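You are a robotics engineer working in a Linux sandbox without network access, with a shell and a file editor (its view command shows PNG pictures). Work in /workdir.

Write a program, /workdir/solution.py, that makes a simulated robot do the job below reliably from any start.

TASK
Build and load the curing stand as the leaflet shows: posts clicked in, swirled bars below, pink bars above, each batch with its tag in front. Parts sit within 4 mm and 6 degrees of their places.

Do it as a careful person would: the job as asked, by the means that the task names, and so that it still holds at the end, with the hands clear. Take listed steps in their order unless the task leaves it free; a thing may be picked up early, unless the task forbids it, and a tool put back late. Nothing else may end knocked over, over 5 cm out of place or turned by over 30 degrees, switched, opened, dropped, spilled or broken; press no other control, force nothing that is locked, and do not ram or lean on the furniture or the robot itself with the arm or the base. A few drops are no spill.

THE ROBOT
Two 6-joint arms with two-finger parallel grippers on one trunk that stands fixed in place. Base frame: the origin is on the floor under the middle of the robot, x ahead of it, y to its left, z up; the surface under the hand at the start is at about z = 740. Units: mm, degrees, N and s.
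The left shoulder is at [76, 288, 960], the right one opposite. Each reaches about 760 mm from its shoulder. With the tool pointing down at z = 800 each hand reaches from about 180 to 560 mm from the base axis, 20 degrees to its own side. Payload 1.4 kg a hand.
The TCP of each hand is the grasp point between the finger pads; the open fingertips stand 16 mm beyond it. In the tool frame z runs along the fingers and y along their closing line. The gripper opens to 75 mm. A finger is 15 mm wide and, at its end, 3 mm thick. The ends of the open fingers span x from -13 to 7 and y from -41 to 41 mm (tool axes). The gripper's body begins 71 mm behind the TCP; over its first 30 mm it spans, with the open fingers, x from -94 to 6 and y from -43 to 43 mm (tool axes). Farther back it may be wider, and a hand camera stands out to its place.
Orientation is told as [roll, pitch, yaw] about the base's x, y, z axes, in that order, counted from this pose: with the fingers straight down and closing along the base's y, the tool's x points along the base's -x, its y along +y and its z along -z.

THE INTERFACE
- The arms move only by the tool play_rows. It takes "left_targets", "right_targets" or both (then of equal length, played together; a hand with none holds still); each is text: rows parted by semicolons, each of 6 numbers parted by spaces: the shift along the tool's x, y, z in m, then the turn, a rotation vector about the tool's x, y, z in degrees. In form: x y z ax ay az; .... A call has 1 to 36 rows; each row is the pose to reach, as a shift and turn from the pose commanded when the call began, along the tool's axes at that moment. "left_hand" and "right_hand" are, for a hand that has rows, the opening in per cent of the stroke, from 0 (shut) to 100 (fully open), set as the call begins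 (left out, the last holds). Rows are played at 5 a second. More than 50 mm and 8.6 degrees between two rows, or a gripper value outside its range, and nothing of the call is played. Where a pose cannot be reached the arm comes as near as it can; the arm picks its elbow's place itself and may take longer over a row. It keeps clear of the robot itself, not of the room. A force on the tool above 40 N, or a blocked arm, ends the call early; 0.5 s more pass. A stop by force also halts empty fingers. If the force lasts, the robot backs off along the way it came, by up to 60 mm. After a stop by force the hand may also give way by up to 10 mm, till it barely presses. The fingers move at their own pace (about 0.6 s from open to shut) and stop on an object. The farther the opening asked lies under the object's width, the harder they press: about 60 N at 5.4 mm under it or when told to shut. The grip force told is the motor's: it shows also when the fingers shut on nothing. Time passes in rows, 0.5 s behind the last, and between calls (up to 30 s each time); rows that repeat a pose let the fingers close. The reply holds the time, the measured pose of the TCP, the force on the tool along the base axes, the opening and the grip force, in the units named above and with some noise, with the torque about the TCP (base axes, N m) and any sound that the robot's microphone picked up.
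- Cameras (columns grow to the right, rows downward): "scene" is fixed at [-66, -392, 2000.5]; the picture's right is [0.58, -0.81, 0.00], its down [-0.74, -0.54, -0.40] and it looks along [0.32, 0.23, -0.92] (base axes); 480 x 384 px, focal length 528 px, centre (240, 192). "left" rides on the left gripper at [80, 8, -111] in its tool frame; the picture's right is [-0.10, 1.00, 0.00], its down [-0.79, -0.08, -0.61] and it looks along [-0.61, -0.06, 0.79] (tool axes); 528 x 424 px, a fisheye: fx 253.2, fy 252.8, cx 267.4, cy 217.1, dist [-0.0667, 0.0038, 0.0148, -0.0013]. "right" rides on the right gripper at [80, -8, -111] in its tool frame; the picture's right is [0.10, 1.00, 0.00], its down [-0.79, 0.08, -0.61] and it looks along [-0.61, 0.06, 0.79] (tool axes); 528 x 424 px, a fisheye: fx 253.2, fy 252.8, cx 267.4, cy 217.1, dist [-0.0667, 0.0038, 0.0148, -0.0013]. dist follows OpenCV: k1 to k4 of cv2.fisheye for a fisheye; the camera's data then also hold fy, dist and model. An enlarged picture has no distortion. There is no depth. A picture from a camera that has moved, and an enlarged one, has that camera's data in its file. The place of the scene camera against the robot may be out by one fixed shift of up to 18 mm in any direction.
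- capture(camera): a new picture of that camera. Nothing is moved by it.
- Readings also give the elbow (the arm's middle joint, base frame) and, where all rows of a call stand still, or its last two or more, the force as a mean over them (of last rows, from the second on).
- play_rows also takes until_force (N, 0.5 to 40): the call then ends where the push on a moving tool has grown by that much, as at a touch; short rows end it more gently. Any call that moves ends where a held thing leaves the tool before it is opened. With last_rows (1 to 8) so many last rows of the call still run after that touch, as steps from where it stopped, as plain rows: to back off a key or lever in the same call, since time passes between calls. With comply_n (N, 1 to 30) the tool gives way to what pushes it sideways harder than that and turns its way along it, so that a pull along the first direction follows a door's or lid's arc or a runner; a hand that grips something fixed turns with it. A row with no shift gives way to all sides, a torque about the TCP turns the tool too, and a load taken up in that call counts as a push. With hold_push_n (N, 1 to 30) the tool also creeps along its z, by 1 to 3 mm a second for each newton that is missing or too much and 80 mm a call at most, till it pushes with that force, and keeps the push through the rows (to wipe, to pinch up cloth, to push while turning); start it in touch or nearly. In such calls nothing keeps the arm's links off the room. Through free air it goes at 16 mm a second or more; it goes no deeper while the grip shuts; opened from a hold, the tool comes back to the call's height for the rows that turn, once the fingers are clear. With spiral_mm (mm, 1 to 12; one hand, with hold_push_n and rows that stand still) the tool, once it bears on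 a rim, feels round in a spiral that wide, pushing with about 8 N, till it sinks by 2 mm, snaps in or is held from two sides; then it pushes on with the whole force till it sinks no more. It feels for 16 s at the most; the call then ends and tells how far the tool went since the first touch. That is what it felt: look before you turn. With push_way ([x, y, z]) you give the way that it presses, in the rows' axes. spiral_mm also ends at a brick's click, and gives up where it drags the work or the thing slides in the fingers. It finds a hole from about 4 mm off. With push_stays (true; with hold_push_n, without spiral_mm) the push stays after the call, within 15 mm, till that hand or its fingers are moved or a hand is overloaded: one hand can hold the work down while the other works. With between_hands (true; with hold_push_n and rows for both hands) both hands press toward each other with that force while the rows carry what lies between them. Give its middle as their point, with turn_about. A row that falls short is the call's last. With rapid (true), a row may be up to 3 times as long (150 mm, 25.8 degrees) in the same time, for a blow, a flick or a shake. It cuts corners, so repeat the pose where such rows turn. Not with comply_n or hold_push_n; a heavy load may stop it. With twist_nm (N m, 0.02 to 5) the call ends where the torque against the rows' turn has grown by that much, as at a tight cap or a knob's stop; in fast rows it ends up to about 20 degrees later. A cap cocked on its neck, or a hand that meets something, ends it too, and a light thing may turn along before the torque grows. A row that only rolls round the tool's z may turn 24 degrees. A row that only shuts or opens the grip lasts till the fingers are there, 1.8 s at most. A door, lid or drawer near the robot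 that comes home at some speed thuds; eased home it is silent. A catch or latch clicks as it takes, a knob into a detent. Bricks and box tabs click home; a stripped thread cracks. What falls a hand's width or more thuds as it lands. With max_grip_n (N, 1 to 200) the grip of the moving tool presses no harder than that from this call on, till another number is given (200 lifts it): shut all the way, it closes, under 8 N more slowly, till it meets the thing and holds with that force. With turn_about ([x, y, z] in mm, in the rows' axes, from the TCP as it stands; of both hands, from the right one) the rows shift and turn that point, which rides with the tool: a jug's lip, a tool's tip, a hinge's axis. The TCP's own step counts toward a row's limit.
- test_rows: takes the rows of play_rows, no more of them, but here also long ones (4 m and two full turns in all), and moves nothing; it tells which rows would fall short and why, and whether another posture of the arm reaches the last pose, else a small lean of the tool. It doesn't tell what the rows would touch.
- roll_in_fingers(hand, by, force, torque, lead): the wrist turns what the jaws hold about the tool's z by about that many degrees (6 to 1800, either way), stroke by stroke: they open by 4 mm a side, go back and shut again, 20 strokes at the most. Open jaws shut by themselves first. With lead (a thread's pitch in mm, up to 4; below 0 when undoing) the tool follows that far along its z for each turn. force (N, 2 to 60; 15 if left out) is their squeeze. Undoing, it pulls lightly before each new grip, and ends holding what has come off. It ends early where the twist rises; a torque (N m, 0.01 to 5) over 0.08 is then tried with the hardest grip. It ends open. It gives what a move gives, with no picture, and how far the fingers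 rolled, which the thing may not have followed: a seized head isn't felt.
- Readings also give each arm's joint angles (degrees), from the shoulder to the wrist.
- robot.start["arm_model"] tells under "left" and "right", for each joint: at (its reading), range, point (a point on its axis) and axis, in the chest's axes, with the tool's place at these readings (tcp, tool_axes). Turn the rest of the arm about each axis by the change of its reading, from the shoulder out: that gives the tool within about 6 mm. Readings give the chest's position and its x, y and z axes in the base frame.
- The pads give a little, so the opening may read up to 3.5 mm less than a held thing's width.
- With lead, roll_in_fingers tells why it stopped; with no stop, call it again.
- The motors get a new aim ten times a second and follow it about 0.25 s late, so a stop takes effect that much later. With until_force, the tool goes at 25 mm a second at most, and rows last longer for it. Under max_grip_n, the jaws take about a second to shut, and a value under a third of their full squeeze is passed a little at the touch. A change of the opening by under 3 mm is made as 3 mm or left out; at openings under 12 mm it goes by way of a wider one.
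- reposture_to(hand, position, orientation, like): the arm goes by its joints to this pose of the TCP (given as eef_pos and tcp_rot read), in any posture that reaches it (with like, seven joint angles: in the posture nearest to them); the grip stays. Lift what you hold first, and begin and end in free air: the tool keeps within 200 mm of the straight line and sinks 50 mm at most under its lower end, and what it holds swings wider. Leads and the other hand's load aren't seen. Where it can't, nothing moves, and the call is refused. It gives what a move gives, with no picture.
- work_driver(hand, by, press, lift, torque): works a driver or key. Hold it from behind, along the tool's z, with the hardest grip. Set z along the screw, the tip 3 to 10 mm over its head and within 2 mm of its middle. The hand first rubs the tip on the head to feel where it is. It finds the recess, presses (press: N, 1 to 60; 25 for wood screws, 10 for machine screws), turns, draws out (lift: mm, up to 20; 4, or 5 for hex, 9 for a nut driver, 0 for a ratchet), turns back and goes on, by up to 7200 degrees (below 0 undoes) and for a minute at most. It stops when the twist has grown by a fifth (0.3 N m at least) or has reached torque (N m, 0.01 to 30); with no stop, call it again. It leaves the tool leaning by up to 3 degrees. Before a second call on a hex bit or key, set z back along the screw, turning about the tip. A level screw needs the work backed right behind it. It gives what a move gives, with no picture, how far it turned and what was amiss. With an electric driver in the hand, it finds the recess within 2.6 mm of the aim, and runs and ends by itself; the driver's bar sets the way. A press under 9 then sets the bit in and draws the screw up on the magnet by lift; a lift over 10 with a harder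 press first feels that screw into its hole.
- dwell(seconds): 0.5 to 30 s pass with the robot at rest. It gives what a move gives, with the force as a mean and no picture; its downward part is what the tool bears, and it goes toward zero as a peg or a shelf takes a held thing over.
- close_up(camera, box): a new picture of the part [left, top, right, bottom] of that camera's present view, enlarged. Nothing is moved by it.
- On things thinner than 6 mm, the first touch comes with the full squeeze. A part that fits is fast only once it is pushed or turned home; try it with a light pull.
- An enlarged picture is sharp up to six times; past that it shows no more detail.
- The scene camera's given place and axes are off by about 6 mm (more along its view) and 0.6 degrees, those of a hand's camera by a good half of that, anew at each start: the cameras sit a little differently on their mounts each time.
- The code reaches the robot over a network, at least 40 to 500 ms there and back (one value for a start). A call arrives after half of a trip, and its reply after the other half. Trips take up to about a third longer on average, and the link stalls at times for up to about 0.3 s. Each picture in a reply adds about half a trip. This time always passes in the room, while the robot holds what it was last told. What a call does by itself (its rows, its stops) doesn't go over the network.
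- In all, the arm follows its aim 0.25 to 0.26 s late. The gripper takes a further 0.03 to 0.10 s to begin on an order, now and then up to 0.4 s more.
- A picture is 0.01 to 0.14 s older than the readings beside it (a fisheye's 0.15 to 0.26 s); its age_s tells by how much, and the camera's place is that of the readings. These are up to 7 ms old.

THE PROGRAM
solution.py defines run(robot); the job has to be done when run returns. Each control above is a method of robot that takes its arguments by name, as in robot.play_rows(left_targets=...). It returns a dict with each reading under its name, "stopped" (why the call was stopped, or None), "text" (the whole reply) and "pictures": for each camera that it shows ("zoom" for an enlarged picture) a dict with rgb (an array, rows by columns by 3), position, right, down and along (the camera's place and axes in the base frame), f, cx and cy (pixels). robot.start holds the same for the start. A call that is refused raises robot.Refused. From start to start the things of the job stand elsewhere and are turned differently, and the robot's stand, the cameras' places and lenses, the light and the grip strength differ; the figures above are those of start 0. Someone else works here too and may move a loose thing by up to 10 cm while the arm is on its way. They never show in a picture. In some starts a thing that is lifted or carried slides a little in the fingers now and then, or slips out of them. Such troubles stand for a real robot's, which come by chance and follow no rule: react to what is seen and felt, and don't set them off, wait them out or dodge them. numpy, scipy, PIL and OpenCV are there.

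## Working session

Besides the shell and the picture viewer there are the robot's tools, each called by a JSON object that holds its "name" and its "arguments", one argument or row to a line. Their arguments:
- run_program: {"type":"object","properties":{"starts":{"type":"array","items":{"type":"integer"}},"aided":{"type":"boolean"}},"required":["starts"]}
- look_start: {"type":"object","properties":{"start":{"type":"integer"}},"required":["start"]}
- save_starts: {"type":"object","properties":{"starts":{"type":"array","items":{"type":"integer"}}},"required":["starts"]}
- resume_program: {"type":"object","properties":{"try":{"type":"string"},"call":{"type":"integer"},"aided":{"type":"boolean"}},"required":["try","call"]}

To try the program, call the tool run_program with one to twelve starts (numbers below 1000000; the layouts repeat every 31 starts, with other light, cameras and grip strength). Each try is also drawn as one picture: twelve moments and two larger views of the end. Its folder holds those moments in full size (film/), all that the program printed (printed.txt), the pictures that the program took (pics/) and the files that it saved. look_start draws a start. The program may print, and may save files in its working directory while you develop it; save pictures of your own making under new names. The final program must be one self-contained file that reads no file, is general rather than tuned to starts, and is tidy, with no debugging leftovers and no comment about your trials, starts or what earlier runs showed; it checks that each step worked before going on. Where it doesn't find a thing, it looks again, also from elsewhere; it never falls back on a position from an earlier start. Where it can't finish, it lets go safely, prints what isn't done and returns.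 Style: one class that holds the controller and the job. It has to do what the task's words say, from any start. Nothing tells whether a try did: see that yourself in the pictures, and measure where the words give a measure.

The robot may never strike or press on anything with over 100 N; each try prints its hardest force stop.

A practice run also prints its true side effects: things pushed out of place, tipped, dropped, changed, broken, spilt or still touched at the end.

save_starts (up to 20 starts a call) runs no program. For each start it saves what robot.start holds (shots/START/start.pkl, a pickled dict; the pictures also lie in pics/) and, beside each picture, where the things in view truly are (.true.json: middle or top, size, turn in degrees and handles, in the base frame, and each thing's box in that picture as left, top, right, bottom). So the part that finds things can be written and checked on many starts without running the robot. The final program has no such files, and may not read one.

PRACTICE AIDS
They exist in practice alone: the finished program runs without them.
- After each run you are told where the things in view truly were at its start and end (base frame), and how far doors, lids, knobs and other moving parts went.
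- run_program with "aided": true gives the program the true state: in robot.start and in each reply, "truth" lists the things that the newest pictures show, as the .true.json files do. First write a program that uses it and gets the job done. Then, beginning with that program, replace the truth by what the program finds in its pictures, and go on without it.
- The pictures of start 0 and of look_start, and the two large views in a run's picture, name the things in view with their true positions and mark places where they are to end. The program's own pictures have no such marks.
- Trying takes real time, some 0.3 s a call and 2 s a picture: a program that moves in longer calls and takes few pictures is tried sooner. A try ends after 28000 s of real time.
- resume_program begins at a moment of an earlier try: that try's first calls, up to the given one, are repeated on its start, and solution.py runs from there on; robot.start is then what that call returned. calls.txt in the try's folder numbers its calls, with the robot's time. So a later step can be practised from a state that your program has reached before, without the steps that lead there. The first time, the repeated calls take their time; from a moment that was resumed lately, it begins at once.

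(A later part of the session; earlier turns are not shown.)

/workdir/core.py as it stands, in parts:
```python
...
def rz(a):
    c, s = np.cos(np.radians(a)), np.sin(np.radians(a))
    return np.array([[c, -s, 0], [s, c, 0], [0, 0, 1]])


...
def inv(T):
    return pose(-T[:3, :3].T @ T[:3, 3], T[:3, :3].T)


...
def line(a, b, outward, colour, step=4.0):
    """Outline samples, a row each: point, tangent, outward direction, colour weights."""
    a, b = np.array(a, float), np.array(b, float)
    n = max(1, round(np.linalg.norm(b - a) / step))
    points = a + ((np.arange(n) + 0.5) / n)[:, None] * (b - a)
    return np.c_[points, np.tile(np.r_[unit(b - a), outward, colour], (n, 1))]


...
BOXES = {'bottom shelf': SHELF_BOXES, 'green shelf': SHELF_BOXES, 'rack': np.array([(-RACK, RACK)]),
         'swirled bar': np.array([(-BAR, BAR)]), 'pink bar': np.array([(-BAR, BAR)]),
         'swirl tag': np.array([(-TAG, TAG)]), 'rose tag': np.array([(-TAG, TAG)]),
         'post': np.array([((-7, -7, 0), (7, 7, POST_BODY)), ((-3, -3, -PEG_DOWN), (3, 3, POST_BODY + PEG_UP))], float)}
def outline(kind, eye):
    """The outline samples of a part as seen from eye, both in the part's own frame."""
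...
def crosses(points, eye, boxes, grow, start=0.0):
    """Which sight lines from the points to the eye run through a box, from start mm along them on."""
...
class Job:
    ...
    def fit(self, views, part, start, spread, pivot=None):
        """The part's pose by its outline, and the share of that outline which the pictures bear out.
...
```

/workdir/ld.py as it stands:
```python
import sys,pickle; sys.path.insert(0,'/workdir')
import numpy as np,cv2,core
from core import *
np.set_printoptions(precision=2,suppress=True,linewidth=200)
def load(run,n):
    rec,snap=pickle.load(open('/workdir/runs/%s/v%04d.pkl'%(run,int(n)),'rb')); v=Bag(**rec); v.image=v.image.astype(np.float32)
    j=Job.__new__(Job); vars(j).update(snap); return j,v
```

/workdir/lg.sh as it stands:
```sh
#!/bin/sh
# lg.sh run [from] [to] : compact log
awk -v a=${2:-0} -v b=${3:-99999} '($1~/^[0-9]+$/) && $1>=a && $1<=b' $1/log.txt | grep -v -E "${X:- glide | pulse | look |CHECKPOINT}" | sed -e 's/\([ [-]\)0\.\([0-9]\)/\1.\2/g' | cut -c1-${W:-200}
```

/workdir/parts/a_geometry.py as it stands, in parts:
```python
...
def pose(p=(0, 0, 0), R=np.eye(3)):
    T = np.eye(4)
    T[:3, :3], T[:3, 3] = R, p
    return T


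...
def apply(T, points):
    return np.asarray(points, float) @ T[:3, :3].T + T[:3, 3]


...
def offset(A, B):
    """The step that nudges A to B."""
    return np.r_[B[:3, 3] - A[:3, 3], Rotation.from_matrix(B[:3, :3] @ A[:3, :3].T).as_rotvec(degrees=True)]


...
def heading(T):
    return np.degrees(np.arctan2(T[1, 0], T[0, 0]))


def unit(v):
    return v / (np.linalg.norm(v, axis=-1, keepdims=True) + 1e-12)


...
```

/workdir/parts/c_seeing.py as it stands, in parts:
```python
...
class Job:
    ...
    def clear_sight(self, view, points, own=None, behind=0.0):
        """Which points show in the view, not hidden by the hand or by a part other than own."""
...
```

```bash
cd /workdir; K='pink|swirb' python3 st.py runs/033_start63 runs/033_start65 | cut -c1-230; X=' glide | pulse |CHECKPOINT| trim | look ' W=150 sh lg.sh runs/033_start65 646 690
```

```text
runs/033_start63
 23 swirb9L t28 t77 L6 p16 | in -0.5,0.9,-8 | dn 0 | res 2,-1,-1 0.92 
 60 swirb8L t20 t66 L8 p11 | in -1.3,0.7,-5 -0.6,1.5,-3 | dn 1 -0 | res 1,-0,-2 0.96 
 97 swirb11L t10 t48 L5 p5 | in -1.3,0.2,-4 | dn -1 | res 2,1,-0 0.89 
 121 swirb10L t10 t55 L5 p12 | in -0.8,1.2,-5 | dn -0 | res 1,0,-1 0.82 
 151 swirb12L t10 t50 L5 p8 | in -0.9,0.4,-3 | dn -3 | res -2,-0,-2 0.90 
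 177 swirb7L t10 t52 L5 p11 | in -1.6,0.7,-4 | dn -0 | res 1,-0,-1 0.90 
 510 pinkb15L t20 t60 L5 p13 | in -1.2,0.8,-2 -1.1,1.0,-8 | dn 0 | res 0,1,-0 0.93 
 542 pinkb17L t35 t10 L1 p0 | in  | dn  | res  
 545 pinkb17L t35 t95 L10 p21 | in -1.5,0.1,-2 -1.6,0.1,-2 -1.6,0.0,-2 -1.4,0.1,-2 -1.4,0.1,-2 -1.4,0.1,-2 -0.9,0.0,-2 -0.9,0.0,-3 | dn -1 | res -1,0,-1 0.82 
 604 pinkb13R t35 t99 L11 p16 | in -1.7,0.2,-2 -1.9,0.2,-2 -1.9,0.2,-2 -0.9,-0.8,-1 -1.2,-0.9,-2 -1.1,-1.1,-2 -0.9,-1.1,-2 -0.3,0.2,-4 | dn 1 | res -0,-0,-1 0.83 
 661 pinkb16R t28 t47 L5 p3 | in -1.0,-0.1,-4 | dn 0 | res -1,0,-0 0.79 
 682 pinkb14R t20 t57 L5 p10 | in -1.0,-0.1,-1 -1.1,-0.2,-5 | dn -0 | res -1,0,-1 0.94 
 711 pinkb18R t28 t80 L8 p11 | in -1.6,-0.5,-2 -1.7,-0.5,-1 -1.8,-0.4,-1 -1.6,-0.3,-2 -1.6,-0.2,-2 -1.4,-0.1,-2 -0.9,-0.4,-4 | dn 0 | res 0,0,-0 0.85 
runs/033_start65
 23 swirb7R t28 t100 L11 p22 | in -0.7,-0.2,-3 -0.4,0.3,-1 -0.2,0.3,-2 -0.1,0.3,-1 -0.2,-1.0,-1 -0.1,-1.0,-1 0.1,-1.2,-4 | dn 4 0 -1 | res -1,-0,-2 0.86 
 87 swirb12L t35 t121 L11 p27 | in 0.1,0.1,-1 0.1,0.2,-1 0.5,-0.1,2 0.4,0.3,1 -0.7,1.7,-2 -0.2,0.2,-2 -0.1,0.2,-2 -0.0,0.2,-2 0.8,1.7,-2 0.9,1.2,-6 | dn -1 | res -1,1,-2 0.88 
 162 swirb9L t28 t51 L5 p7 | in -0.3,0.3,-2 -1.4,1.2,-7 | dn 1 | res -1,-1,-0 0.71 
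 190 swirb10L t20 t116 L16 p25 | in -0.2,0.2,-2 -0.1,0.1,-2 -0.0,0.0,-2 0.1,-0.1,-2 0.2,-0.2,-1 0.3,0.7,-2 0.3,0.7,-2 0.4,0.7,-2 -1.3,0.2,-2 -1.1,0.2,-2 -1.1,0.1,-2 0.9,-0.4,-3 | dn 0 | res 1,1,-1 0.96 
 270 swirb11L t10 t129 L18 p27 | in -1.6,-0.4,-4 0.2,0.5,-2 -0.7,1.0,-4 -1.2,-0.0,-4 -0.5,1.6,-4 -1.6,0.3,-3 0.7,-0.6,-3 | dn 2 1 6 4 5 3 6 1 3 0 -3 | res -1,1,-1 0.85 
 360 swirb8L t20 t41 L4 p5 | in -2.8,0.8,-6 | dn -0 | res 1,-1,-2 0.95 
 646 pinkb13L t35 t92 L11 p14 | in -1.9,0.0,-1 -2.1,0.1,-1 -1.7,0.1,-1 -1.3,0.2,-2 -1.3,0.2,-2 -0.8,0.2,-1 -1.4,0.4,-1 -1.0,0.6,-5 | dn -0 | res -0,1,-0 0.88 
 701 pinkb14R t35 t84 L8 p13 | in -1.2,0.3,-2 -1.0,0.2,-2 -1.0,0.3,-2 -0.4,0.2,-1 -0.8,0.1,-2 -0.9,0.1,-2 -0.7,-0.3,-2 -0.7,-0.8,-6 | dn 1 | res 0,-0,-0 0.89 
 751 pinkb18R t28 t51 L5 p8 | in -1.0,-0.2,-6 | dn 0 | res -0,0,-0 0.80 
 777 pinkb17R t20 t55 L6 p12 | in -1.1,-0.7,-4 | dn 0 | res -1,0,-0 0.88 
 808 pinkb15R t10 t55 L5 p11 | in 0.7,-1.2,-2 -0.1,-1.6,-6 | dn -0 | res 1,0,-0 0.93 
 838 pinkb16R t20 t43 L5 p7 | in -0.8,-0.0,-3 | dn 0 | res -1,0,-0 0.88 
646 1095 result green shelf [-.02 -.01 .00 .03 .04 .02] .96
646 1095 plan pink bar 13 left turn 180 0 tilt 35.00 lean 14 at [.00 .00 13.0] open 48 spare 5
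650 1113 follow pink bar 13 [-1.63 -.90 .37 .08 .07 .18] .86
650 1113 follow pink bar 14 [-1.00 -.99 -.09 -.14 .09 .05] .74
657 1124 at grasp [.40 -.78 1.47 -.31 .52 .24]
658 1127 closed 27.60 29.30
662 1139 grip pink bar [.93 .01 -6.4 .24 -1.33 -.03] .79
662 1139 miss [2.08 2.38 -4.6 .47 1.15 -.29]
665 1143 grip pink bar [.49 -.02 -.15 .04 -.43 .08] .80
665 1143 miss [-1.03 -2.17 1.92 -.20 .15 -.20]
669 1148 grip pink bar [-.31 .02 .14 .06 .01 .00] .84
669 1148 miss [-.27 -1.08 1.80 .01 .01 -.13]
672 1151 grip pink bar [.21 .01 -.17 .09 .07 .01] .83
672 1151 miss [.63 1.38 2.41 .47 -.36 .21]
674 1153 grip pink bar [.00 -.07 .12 -.00 -.11 -.01] .82
674 1153 miss [.29 .37 2.12 .18 -.16 .28]
676 1156 grip pink bar [-1.35 .13 .31 .06 .35 -.12] .84
676 1156 in [-1.96 .60 -2.32 -.18 .55 -.31] seen [-1.89 .03 -1.48 -.15 .49 -.36] [-5.3 3.1 .30]
678 1158 grip pink bar [-.37 .05 .19 .00 -.01 .03] .81
678 1158 in [-2.14 .84 -2.24 -.19 .55 -.27] seen [-2.14 .12 -1.35 -.18 .48 -.33] [-4.9 1.60 1.50]
680 1161 grip pink bar [.45 -.05 -.15 -.02 -.05 .05] .81
680 1161 in [-1.69 .71 -2.39 -.20 .49 -.13] seen [-1.67 .05 -1.42 -.16 .44 -.25] [-4.6 2.20 1.90]
682 1164 grip pink bar [.96 -.01 -.25 -.02 -.13 .02] .81
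682 1164 miss [.21 .19 1.28 .23 -.19 .25]
683 1164 grip pink bar [.33 -.06 -.16 -.02 -.05 .06] .80
683 1164 miss [-.17 .28 1.39 .27 -.16 .20]
685 1167 grip pink bar [-1.13 .10 .28 .06 .25 -.09] .80
685 1167 in [-1.62 .71 -3.2 -.13 .56 -.15] seen [-1.30 .18 -1.57 -.18 .50 -.23] [-4.5 2.30 .70]
687 1170 grip pink bar [-.05 .01 -.02 .00 .04 .02] .80
687 1170 in [-1.57 .91 -3.5 -.13 .60 -.14] seen [-1.30 .19 -1.55 -.16 .54 -.19] [-6.7 2.30 .50]
689 1172 grip pink bar [1.21 -.10 -.13 .00 -.36 .06] .83
689 1172 miss [-.40 -.51 .46 .22 -.00 .16]
690 1172 grip pink bar [.18 -.02 -.21 .03 .11 -.03] .80
690 1172 miss [-.57 -.54 .61 .21 -.11 .19]
```

```bash
cd /workdir; cat > sups.py <<'EOF'
import sys,re
import numpy as np
np.set_printoptions(precision=2,suppress=True,linewidth=200)
D={}
for run in sys.argv[1:]:
    cur=None; last=None
    for l in open(run+'/log.txt'):
        w=l.split()
        if len(w)<4: continue
        if w[2]=='plan': cur=' '.join(w[3:w.index('turn')-1])
        if w[2]=='follow' and ' '.join(w[3:w.index([x for x in w if x.startswith('[')][0])])!=cur: continue
        if w[2] in('follow','grip','result'):
            key=(w[2],w[3]+(w[4] if w[4].isalpha() else ''))
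            if last==(w[0],key): D[key][-1]=max(D[key][-1],float(w[-1]))
            else: D.setdefault(key,[]).append(float(w[-1]))
            last=(w[0],key)
for k,v in sorted(D.items()): print(k,len(v),np.sort(v)[:7],np.percentile(v,[25,50]))
EOF
python3 sups.py runs/03[123]_*; X=' glide | pulse |CHECKPOINT| trim ' W=150 sh lg.sh runs/033_start36 452 456;  X=' glide | pulse |CHECKPOINT| trim | miss ' W=150 sh lg.sh runs/033_start36 335 376;  X=' glide | pulse |CHECKPOINT| trim | miss ' W=150 sh lg.sh runs/033_start36 770 800
```

```text
('follow', 'pinkbar') 36 [0.54 0.57 0.58 0.59 0.61 0.62 0.63] [0.66 0.77]
('follow', 'post') 47 [0.66 0.67 0.71 0.71 0.72 0.73 0.76] [0.81 0.85]
('follow', 'rosetag') 22 [0.73 0.74 0.74 0.74 0.74 0.74 0.74] [0.74 0.84]
('follow', 'swirledbar') 76 [0.56 0.61 0.66 0.68 0.76 0.79 0.81] [0.9  0.93]
('follow', 'swirltag') 10 [0.76 0.97 0.99 0.99 0.99 1.   1.  ] [0.99 0.99]
('grip', 'greenshelf') 30 [0.94 0.95 0.95 0.95 0.95 0.95 0.95] [0.95 0.96]
('grip', 'pinkbar') 182 [0.68 0.69 0.69 0.69 0.69 0.69 0.7 ] [0.76 0.8 ]
('grip', 'post') 545 [0.54 0.55 0.56 0.57 0.57 0.58 0.6 ] [0.83 0.86]
('grip', 'rosetag') 119 [0.33 0.37 0.38 0.38 0.4  0.41 0.41] [0.75 0.88]
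('grip', 'swirledbar') 1119 [0.59 0.6  0.6  0.6  0.6  0.6  0.61] [0.7  0.92]
('grip', 'swirltag') 85 [0.82 0.84 0.85 0.87 0.88 0.88 0.9 ] [0.93 0.96]
('result', 'greenshelf') 5 [0.96 0.97 0.98 0.98 0.99] [0.97 0.98]
('result', 'pinkbar') 24 [0.73 0.79 0.8  0.81 0.82 0.83 0.84] [0.84 0.89]
('result', 'rosetag') 11 [0.68 0.8  0.84 0.84 0.85 0.89 0.94] [0.84 0.89]
('result', 'swirledbar') 58 [0.71 0.72 0.78 0.8  0.82 0.82 0.82] [0.88 0.9 ]
('result', 'swirltag') 9 [0.93 0.98 0.98 0.99 0.99 1.   1.  ] [0.98 0.99]
452 813 look right [456.4 -236.4 887.6] jump [-.61 -.56 .18 -.03 .01 -.06] b0.99 r0.99
452 813 plan post 5 right turn 26.93 48.79 tilt 29.00 lean 0 at [.00 .00 68.0] open 32 spare 8
454 817 look right [516.4 -66.2 887.6] jump [1.01 -1.22 2.38 -.33 .08 .00] r1.00
454 817 follow post 5 [.98 1.28 .01 -.03 -.01 .00] .65
454 817 follow post 5 [1.45 1.31 -.18 -.17 -.15 .00] .66
454 817 TROUBLE the post is not where it was
335 625 look left [341.8 -84.2 796.9] jump [-.18 -.42 -.07 .07 .02 -.03] b0.93 g1.00
335 625 grip swirl tag [-.05 .02 -.16 .17 .20 -.03] .91
336 625 close [.05 -.02 .16 -.11 -.20 .09] .88 [.16 .16 -.00] .96 [-.07 .06 .08]
338 627 grip swirl tag [-.33 .07 -.07 -.15 1.34 .03] .95
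339 627 close [-.02 .14 .08 -.03 .06 .04] .98 [.19 -.00 -.00] .83 [-.42 .28 -.84]
339 627 in [-.68 .07 -1.10 .20 1.83 .12] seen [-.48 -.17 -.31 .14 1.78 .11] [-4.3 7.5 3.2]
341 630 grip swirl tag [-.27 -.02 -.12 -.04 1.08 -.01] 1.00
342 630 close [-.01 .10 .11 -.02 .05 .02] 1.00 [.20 .01 -.00] .82 [-.57 .39 -.52]
342 630 in [-.39 .87 -4.6 .52 2.77 .26] seen [-.03 .64 -4.1 .39 2.74 .18] [-4.5 5.2 1.30]
343 632 down [-1.27 -.86 .45 -.12 .33 .03] [5.5 -6.6 -.30]
344 632 grip swirl tag [-.10 .42 -.65 1.98 .41 -.10] .90
345 632 close [-.01 -.10 -.86 -.19 -.01 .08] .79 [.23 .02 .00] .84 [-1.45 -1.62 1.00]
345 632 seen [-.13 .93 -1.98 1.73 .81 .10]
348 635 look left [342.4 -84.8 813.2] jump [.46 .36 -1.06 .06 .06 .02] b0.88 g1.00
348 635 result swirl tag [-.98 .50 -.01 -.04 -.16 -.08] .93
348 635 plan rose tag 20 right turn 0 0 tilt 20.00 lean 6 at [.00 .00 13.0] open 63 spare 8
351 649 look right [517.0 -227.1 818.2] jump [1.02 -1.96 2.94 .06 -.18 -.00] b1.00 r1.00
351 649 follow rose tag 20 [-.50 -.34 .01 -.01 -.27 .36] .97
354 653 at grasp [.38 .78 .89 .33 -.07 .02]
355 656 closed 50.70 13.40
359 668 look right [255.8 150.8 780.5] jump [-1.07 1.68 -4.3 -.13 -.02 .20] b1.00 g1.00
359 668 grip rose tag [.16 -.58 .59 -2.51 -1.01 .11] .97
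362 671 look right [259.2 148.3 777.0] jump [.04 .30 -.80 -.10 -.04 .06] b1.00 g1.00
362 671 grip rose tag [-.07 -.07 .36 -.48 -.10 .05] .92
365 674 look right [259.7 149.6 777.6] jump [-.23 .30 -.21 -.03 -.04 .06] b0.99 g1.00
365 674 grip rose tag [-.00 .12 .04 .24 -.84 .10] .91
367 676 look right [259.6 148.0 777.3] jump [.08 -.00 .20 -.08 -.07 .04] b1.00 g1.00
367 676 grip rose tag [-.10 -.05 -.05 -.22 .47 -.04] .94
371 680 look right [259.7 147.7 776.8] jump [-.31 .18 .12 -.00 -.02 -.00] b1.00 g1.00
371 680 grip rose tag [-.06 .06 -.00 .28 .31 -.01] .94
371 680 in [1.39 .04 2.27 .19 .64 -.14] seen [1.39 .04 2.27 .19 .64 -.14] [-1.40 -1.00 .90]
374 683 look right [258.9 144.9 807.2] jump [-.56 -.17 -.92 .05 .10 .04] b0.99 g1.00
374 683 result rose tag [-.56 .93 -.38 4.1 -1.41 -.38] .68
374 683 plan post 6 left turn -34.46 -31.32 tilt 29.00 lean 0 at [.00 .00 68.0] open 32 spare 8
770 1373 look right [414.7 -201.6 944.9] jump [-.02 .24 -.32 -.06 -.04 .07] b0.76 g0.96
770 1373 result pink bar [1.06 .63 .21 -.06 .26 .21] .90
770 1373 plan rose tag 20 right turn 0 0 tilt 20.00 lean 0 at [.00 .00 13.0] open 66 spare 8
772 1380 look right [257.6 145.7 809.4] jump [-.25 -1.78 -.32 -.05 -.06 -.28] b0.44
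772 1380 follow rose tag 20 [-.73 2.17 .02 2.69 -.94 -1.22] .74
774 1383 at grasp [-.78 .18 -.30 -.15 -.11 .08]
775 1388 closed .00 .10
777 1392 TROUBLE the fingers missed the rose tag
780 1401 look right [293.7 -66.7 983.2] jump [-1.03 3.4 -1.34 .16 -.09 .37] b0.45 g0.87
782 1403 look right [296.0 -74.3 984.9] jump [-.60 -.25 -.25 -.17 -.03 -.07] b0.49 g0.81
784 1405 look right [294.1 -77.5 985.5] jump [.14 -.15 .16 -.10 -.07 -.02] b0.46 g0.82
786 1410 look right [334.2 -146.7 986.3] jump [1.35 -.15 .51 -.00 -.07 -.13] b0.66 g0.84
786 1410 refound rose tag .67 [4.4 .01 -.02 -5.1 2.05 -.90]
786 1410 plan rose tag 20 right turn 0 0 tilt 20.00 lean 0 at [.00 .00 13.0] open 66 spare 8
789 1423 look right [256.0 141.5 783.6] jump [-.45 -3.1 -.80 .18 .47 -.25] b0.51
789 1423 follow rose tag 20 [-1.03 -1.84 -.10 8.6 -3.5 .30] .62
789 1423 follow rose tag 20 [-5.2 -.06 -.23 9.2 -3.8 .27] .73
789 1423 plan rose tag 20 right turn 0 0 tilt 20.00 lean 0 at [.00 .00 13.0] open 66 spare 8
791 1426 look right [256.9 147.0 815.0] jump [.11 .72 .52 -.01 -.08 .09] 
791 1426 follow rose tag 20 [-.48 -.09 -.07 2.19 -.93 .26] .74
800 1438 at grasp [.59 .42 2.04 .13 -.03 .07]
```

```bash
cd /workdir; python3 - <<'EOF'
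import cv2,numpy as np
ims=[]
for n in (371,374,772,786):
    im=cv2.imread('runs/033_start36/o%04d.jpg'%n); ims.append(im[100:700,200:900])
cv2.imwrite('v/m.jpg',np.vstack([np.hstack(ims[:2]),np.hstack(ims[2:])]))
EOF
X='CHECKPOINT| trim | miss ' W=170 sh lg.sh runs/033_start36 368 374
```

```text
368 677   pulse [.00 .15 .00 .00 .00 .00] [.00 .00 .00 .00 .00 .00]
369 678   pulse [.00 .12 .00 .00 .00 .00] [.00 .00 .00 .00 .00 .00]
370 680   pulse [.00 .11 .00 .00 .00 .00] [.00 .10 .00 .00 .00 .00]
371 680 look right [259.7 147.7 776.8] jump [-.31 .18 .12 -.00 -.02 -.00] b1.00 g1.00
371 680 grip rose tag [-.06 .06 -.00 .28 .31 -.01] .94
371 680 in [1.39 .04 2.27 .19 .64 -.14] seen [1.39 .04 2.27 .19 .64 -.14] [-1.40 -1.00 .90]
373 683 glide right [-.28 -2.60 -3.0 -.45 .17 -.10] q [65.5 45.4 79.2 30.2 5.8 3.1] [.06 -.08 -.37 .04 .07 -.08] [.00 -1.00 -1.00 1.00 .00 .00]
374 683 look right [258.9 144.9 807.2] jump [-.56 -.17 -.92 .05 .10 .04] b0.99 g1.00
374 683 result rose tag [-.56 .93 -.38 4.1 -1.41 -.38] .68
374 683 plan post 6 left turn -34.46 -31.32 tilt 29.00 lean 0 at [.00 .00 68.0] open 32 spare 8
```

View /workdir/v/m.jpg

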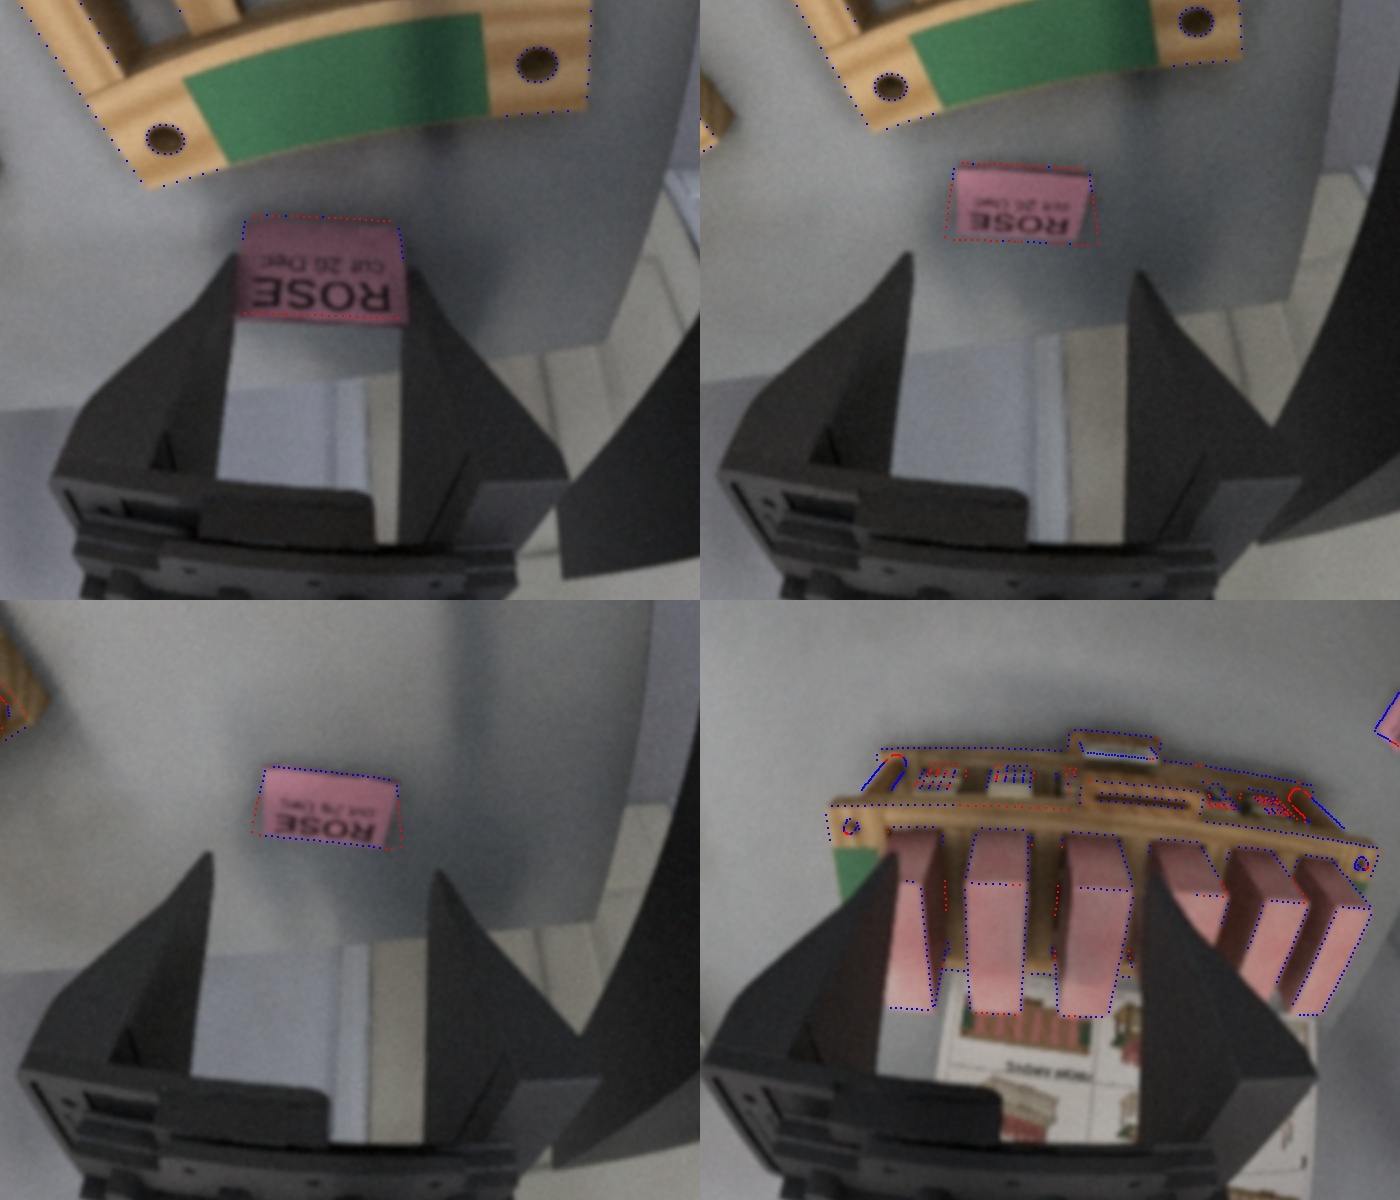

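```bash
cd /workdir
cat > t14.py <<'EOF'
from ld import *
import glob
R=[0.15]
def box_outline(half, eye, colour, crease, step=3.0):
    rows = []; r=R[0] if half[0]>40 else .15
    for along, si, sj in product(range(3), (-1, 1), (-1, 1)):
        i, j = [k for k in range(3) if k != along]
        ni, nj, t = si * np.eye(3)[i], sj * np.eye(3)[j], np.eye(3)[along]
        middle = (ni + nj) * (half - r)
        facing = unit(eye - (ni+nj)*half) @ np.c_[ni, nj]
        spacing = step / max(np.linalg.norm(np.cross(t, unit(eye - middle))), 0.15)
        rim=facing.min() < 0 < facing.max()
        middle=middle+r*unit(ni*abs(facing[1])+nj*abs(facing[0]) if rim else ni+nj)
        ends = middle - t * max(half[along] - 2, 0.5), middle + t * max(half[along] - 2, 0.5)
        if rim:
            rows.append(line(*ends, ni + nj, colour, spacing))
        elif facing.min() > 0.1 and crease is not None and j == 2:
            rows.append(line(*ends, ni - nj, crease, spacing))
    return np.vstack(rows)
old=core.box_outline
def showing(self, view, part, T):
    eye = apply(inv(T), (view.tool @ view.mount)[:3, 3]); rows = outline(part.kind, eye)
    if 'bar' not in part.kind: rows = rows[~crosses(rows[:, :3], eye, BOXES[part.kind], -0.4)]
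    return rows[self.clear_sight(view, apply(T, rows[:, :3]), part, 3.0)]
Job.showing=showing
D={}
for run in sorted(glob.glob('runs/033_*')+glob.glob('runs/031_start38')):
    L=[l.split() for l in open(run+'/log.txt')]
    for i,w in enumerate(L):
        if len(w)>5 and w[2]=='follow' and w[4]=='bar' and L[i-1][2]=='look' and float(w[-1])>.55 and any(x[0] in 'bgr' and float(x[1:])>.8 for x in L[i-1][13:] if x[1:2].isdigit()): k='follow '+w[3]; num=int(w[5])
        elif len(w)>3 and w[2]=='seen' and L[i-1][3]=='pink': k='seat'
        else: continue
        j,v=load(run[5:],w[0]); j.note=lambda *a:None
        for r in (None,.15,1,2,3):
            core.box_outline=old if r is None else box_outline; R[0]=r
            if k=='seat':
                p=j.task.part; T0=v.tool@p.grip; T,s=j.fit([v],p,T0,(2,.4,3,.4,1,.4)); under=j.fit([v],j.green,j.green.T,(1.5,1.5,2,.3,.3,.3))[0]; d=offset(j.task.seat,inv(under)@T)
            else:
                p=j.parts[num]; p.stripes=None
                if p.T is None or p.base is not j.table: continue
                T0=pose((*p.T[:2,3],770),rz(heading(p.T))); T,s=j.fit([v],p,T0,(2.5,2.5,2.5,.25,.25,1)); d=offset(T0,T)
            D.setdefault((k,str(r)),[]).append(np.r_[d[:3],s])
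for k,v in sorted(D.items()): v=np.array(v); print(k,len(v),np.median(v,0),v.std(0))
EOF
time python3 t14.py
```

```text
Traceback (most recent call last):
  File "/workdir/t14.py", line 37, in <module>
    p=j.task.part; T0=v.tool@p.grip; T,s=j.fit([v],p,T0,(2,.4,3,.4,1,.4)); under=j.fit([v],j.green,j.green.T,(1.5,1.5,2,.3,.3,.3))[0]; d=offset(j.task.seat,inv(under)@T)
      ^^^^^^
AttributeError: 'Job' object has no attribute 'task'

real	0m0.962s
user	0m1.654s
sys	0m0.060s
```

```bash
cd /workdir; sed -i "s/+glob.glob('runs\/031_start38')//" t14.py; time python3 t14.py
```

```text
('follow pink', '0.15') 8 [-0.02  0.09 -0.81  0.78] [1.29 2.09 0.83 0.12]
('follow pink', '1') 8 [-0.06 -0.11 -0.05  0.78] [1.25 1.85 0.8  0.12]
('follow pink', '2') 8 [-0.16 -0.72  0.79  0.78] [1.19 1.81 0.81 0.12]
('follow pink', '3') 8 [-0.24 -1.37  1.59  0.79] [1.16 1.96 1.01 0.12]
('follow pink', 'None') 8 [-0.   -0.11 -0.19  0.77] [1.28 1.91 0.83 0.12]
('follow swirled', '0.15') 35 [-0.06 -0.56 -2.09  0.93] [0.27 1.42 0.72 0.04]
('follow swirled', '1') 35 [-0.09 -0.04 -1.18  0.93] [0.14 0.65 0.71 0.04]
('follow swirled', '2') 35 [-0.09  0.4  -0.2   0.92] [0.26 0.96 0.75 0.04]
('follow swirled', '3') 35 [-0.12  0.9   0.73  0.92] [0.36 1.31 0.82 0.04]
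('follow swirled', 'None') 35 [-0.03 -0.1  -1.4   0.93] [0.13 0.63 0.81 0.04]
('seat', '0.15') 18 [ 0.9  -0.04 -0.66  0.78] [0.84 0.49 0.79 0.06]
('seat', '1') 18 [ 0.33 -0.02 -0.21  0.78] [0.85 0.48 0.77 0.06]
('seat', '2') 18 [-0.48 -0.02  0.42  0.79] [0.82 0.47 0.84 0.06]
('seat', '3') 18 [-1.25 -0.01  1.07  0.78] [0.75 0.47 0.91 0.06]
('seat', 'None') 18 [ 0.18 -0.07 -0.24  0.79] [0.81 0.5  0.79 0.06]
real	0m7.816s
user	0m15.405s
sys	0m0.084s
```

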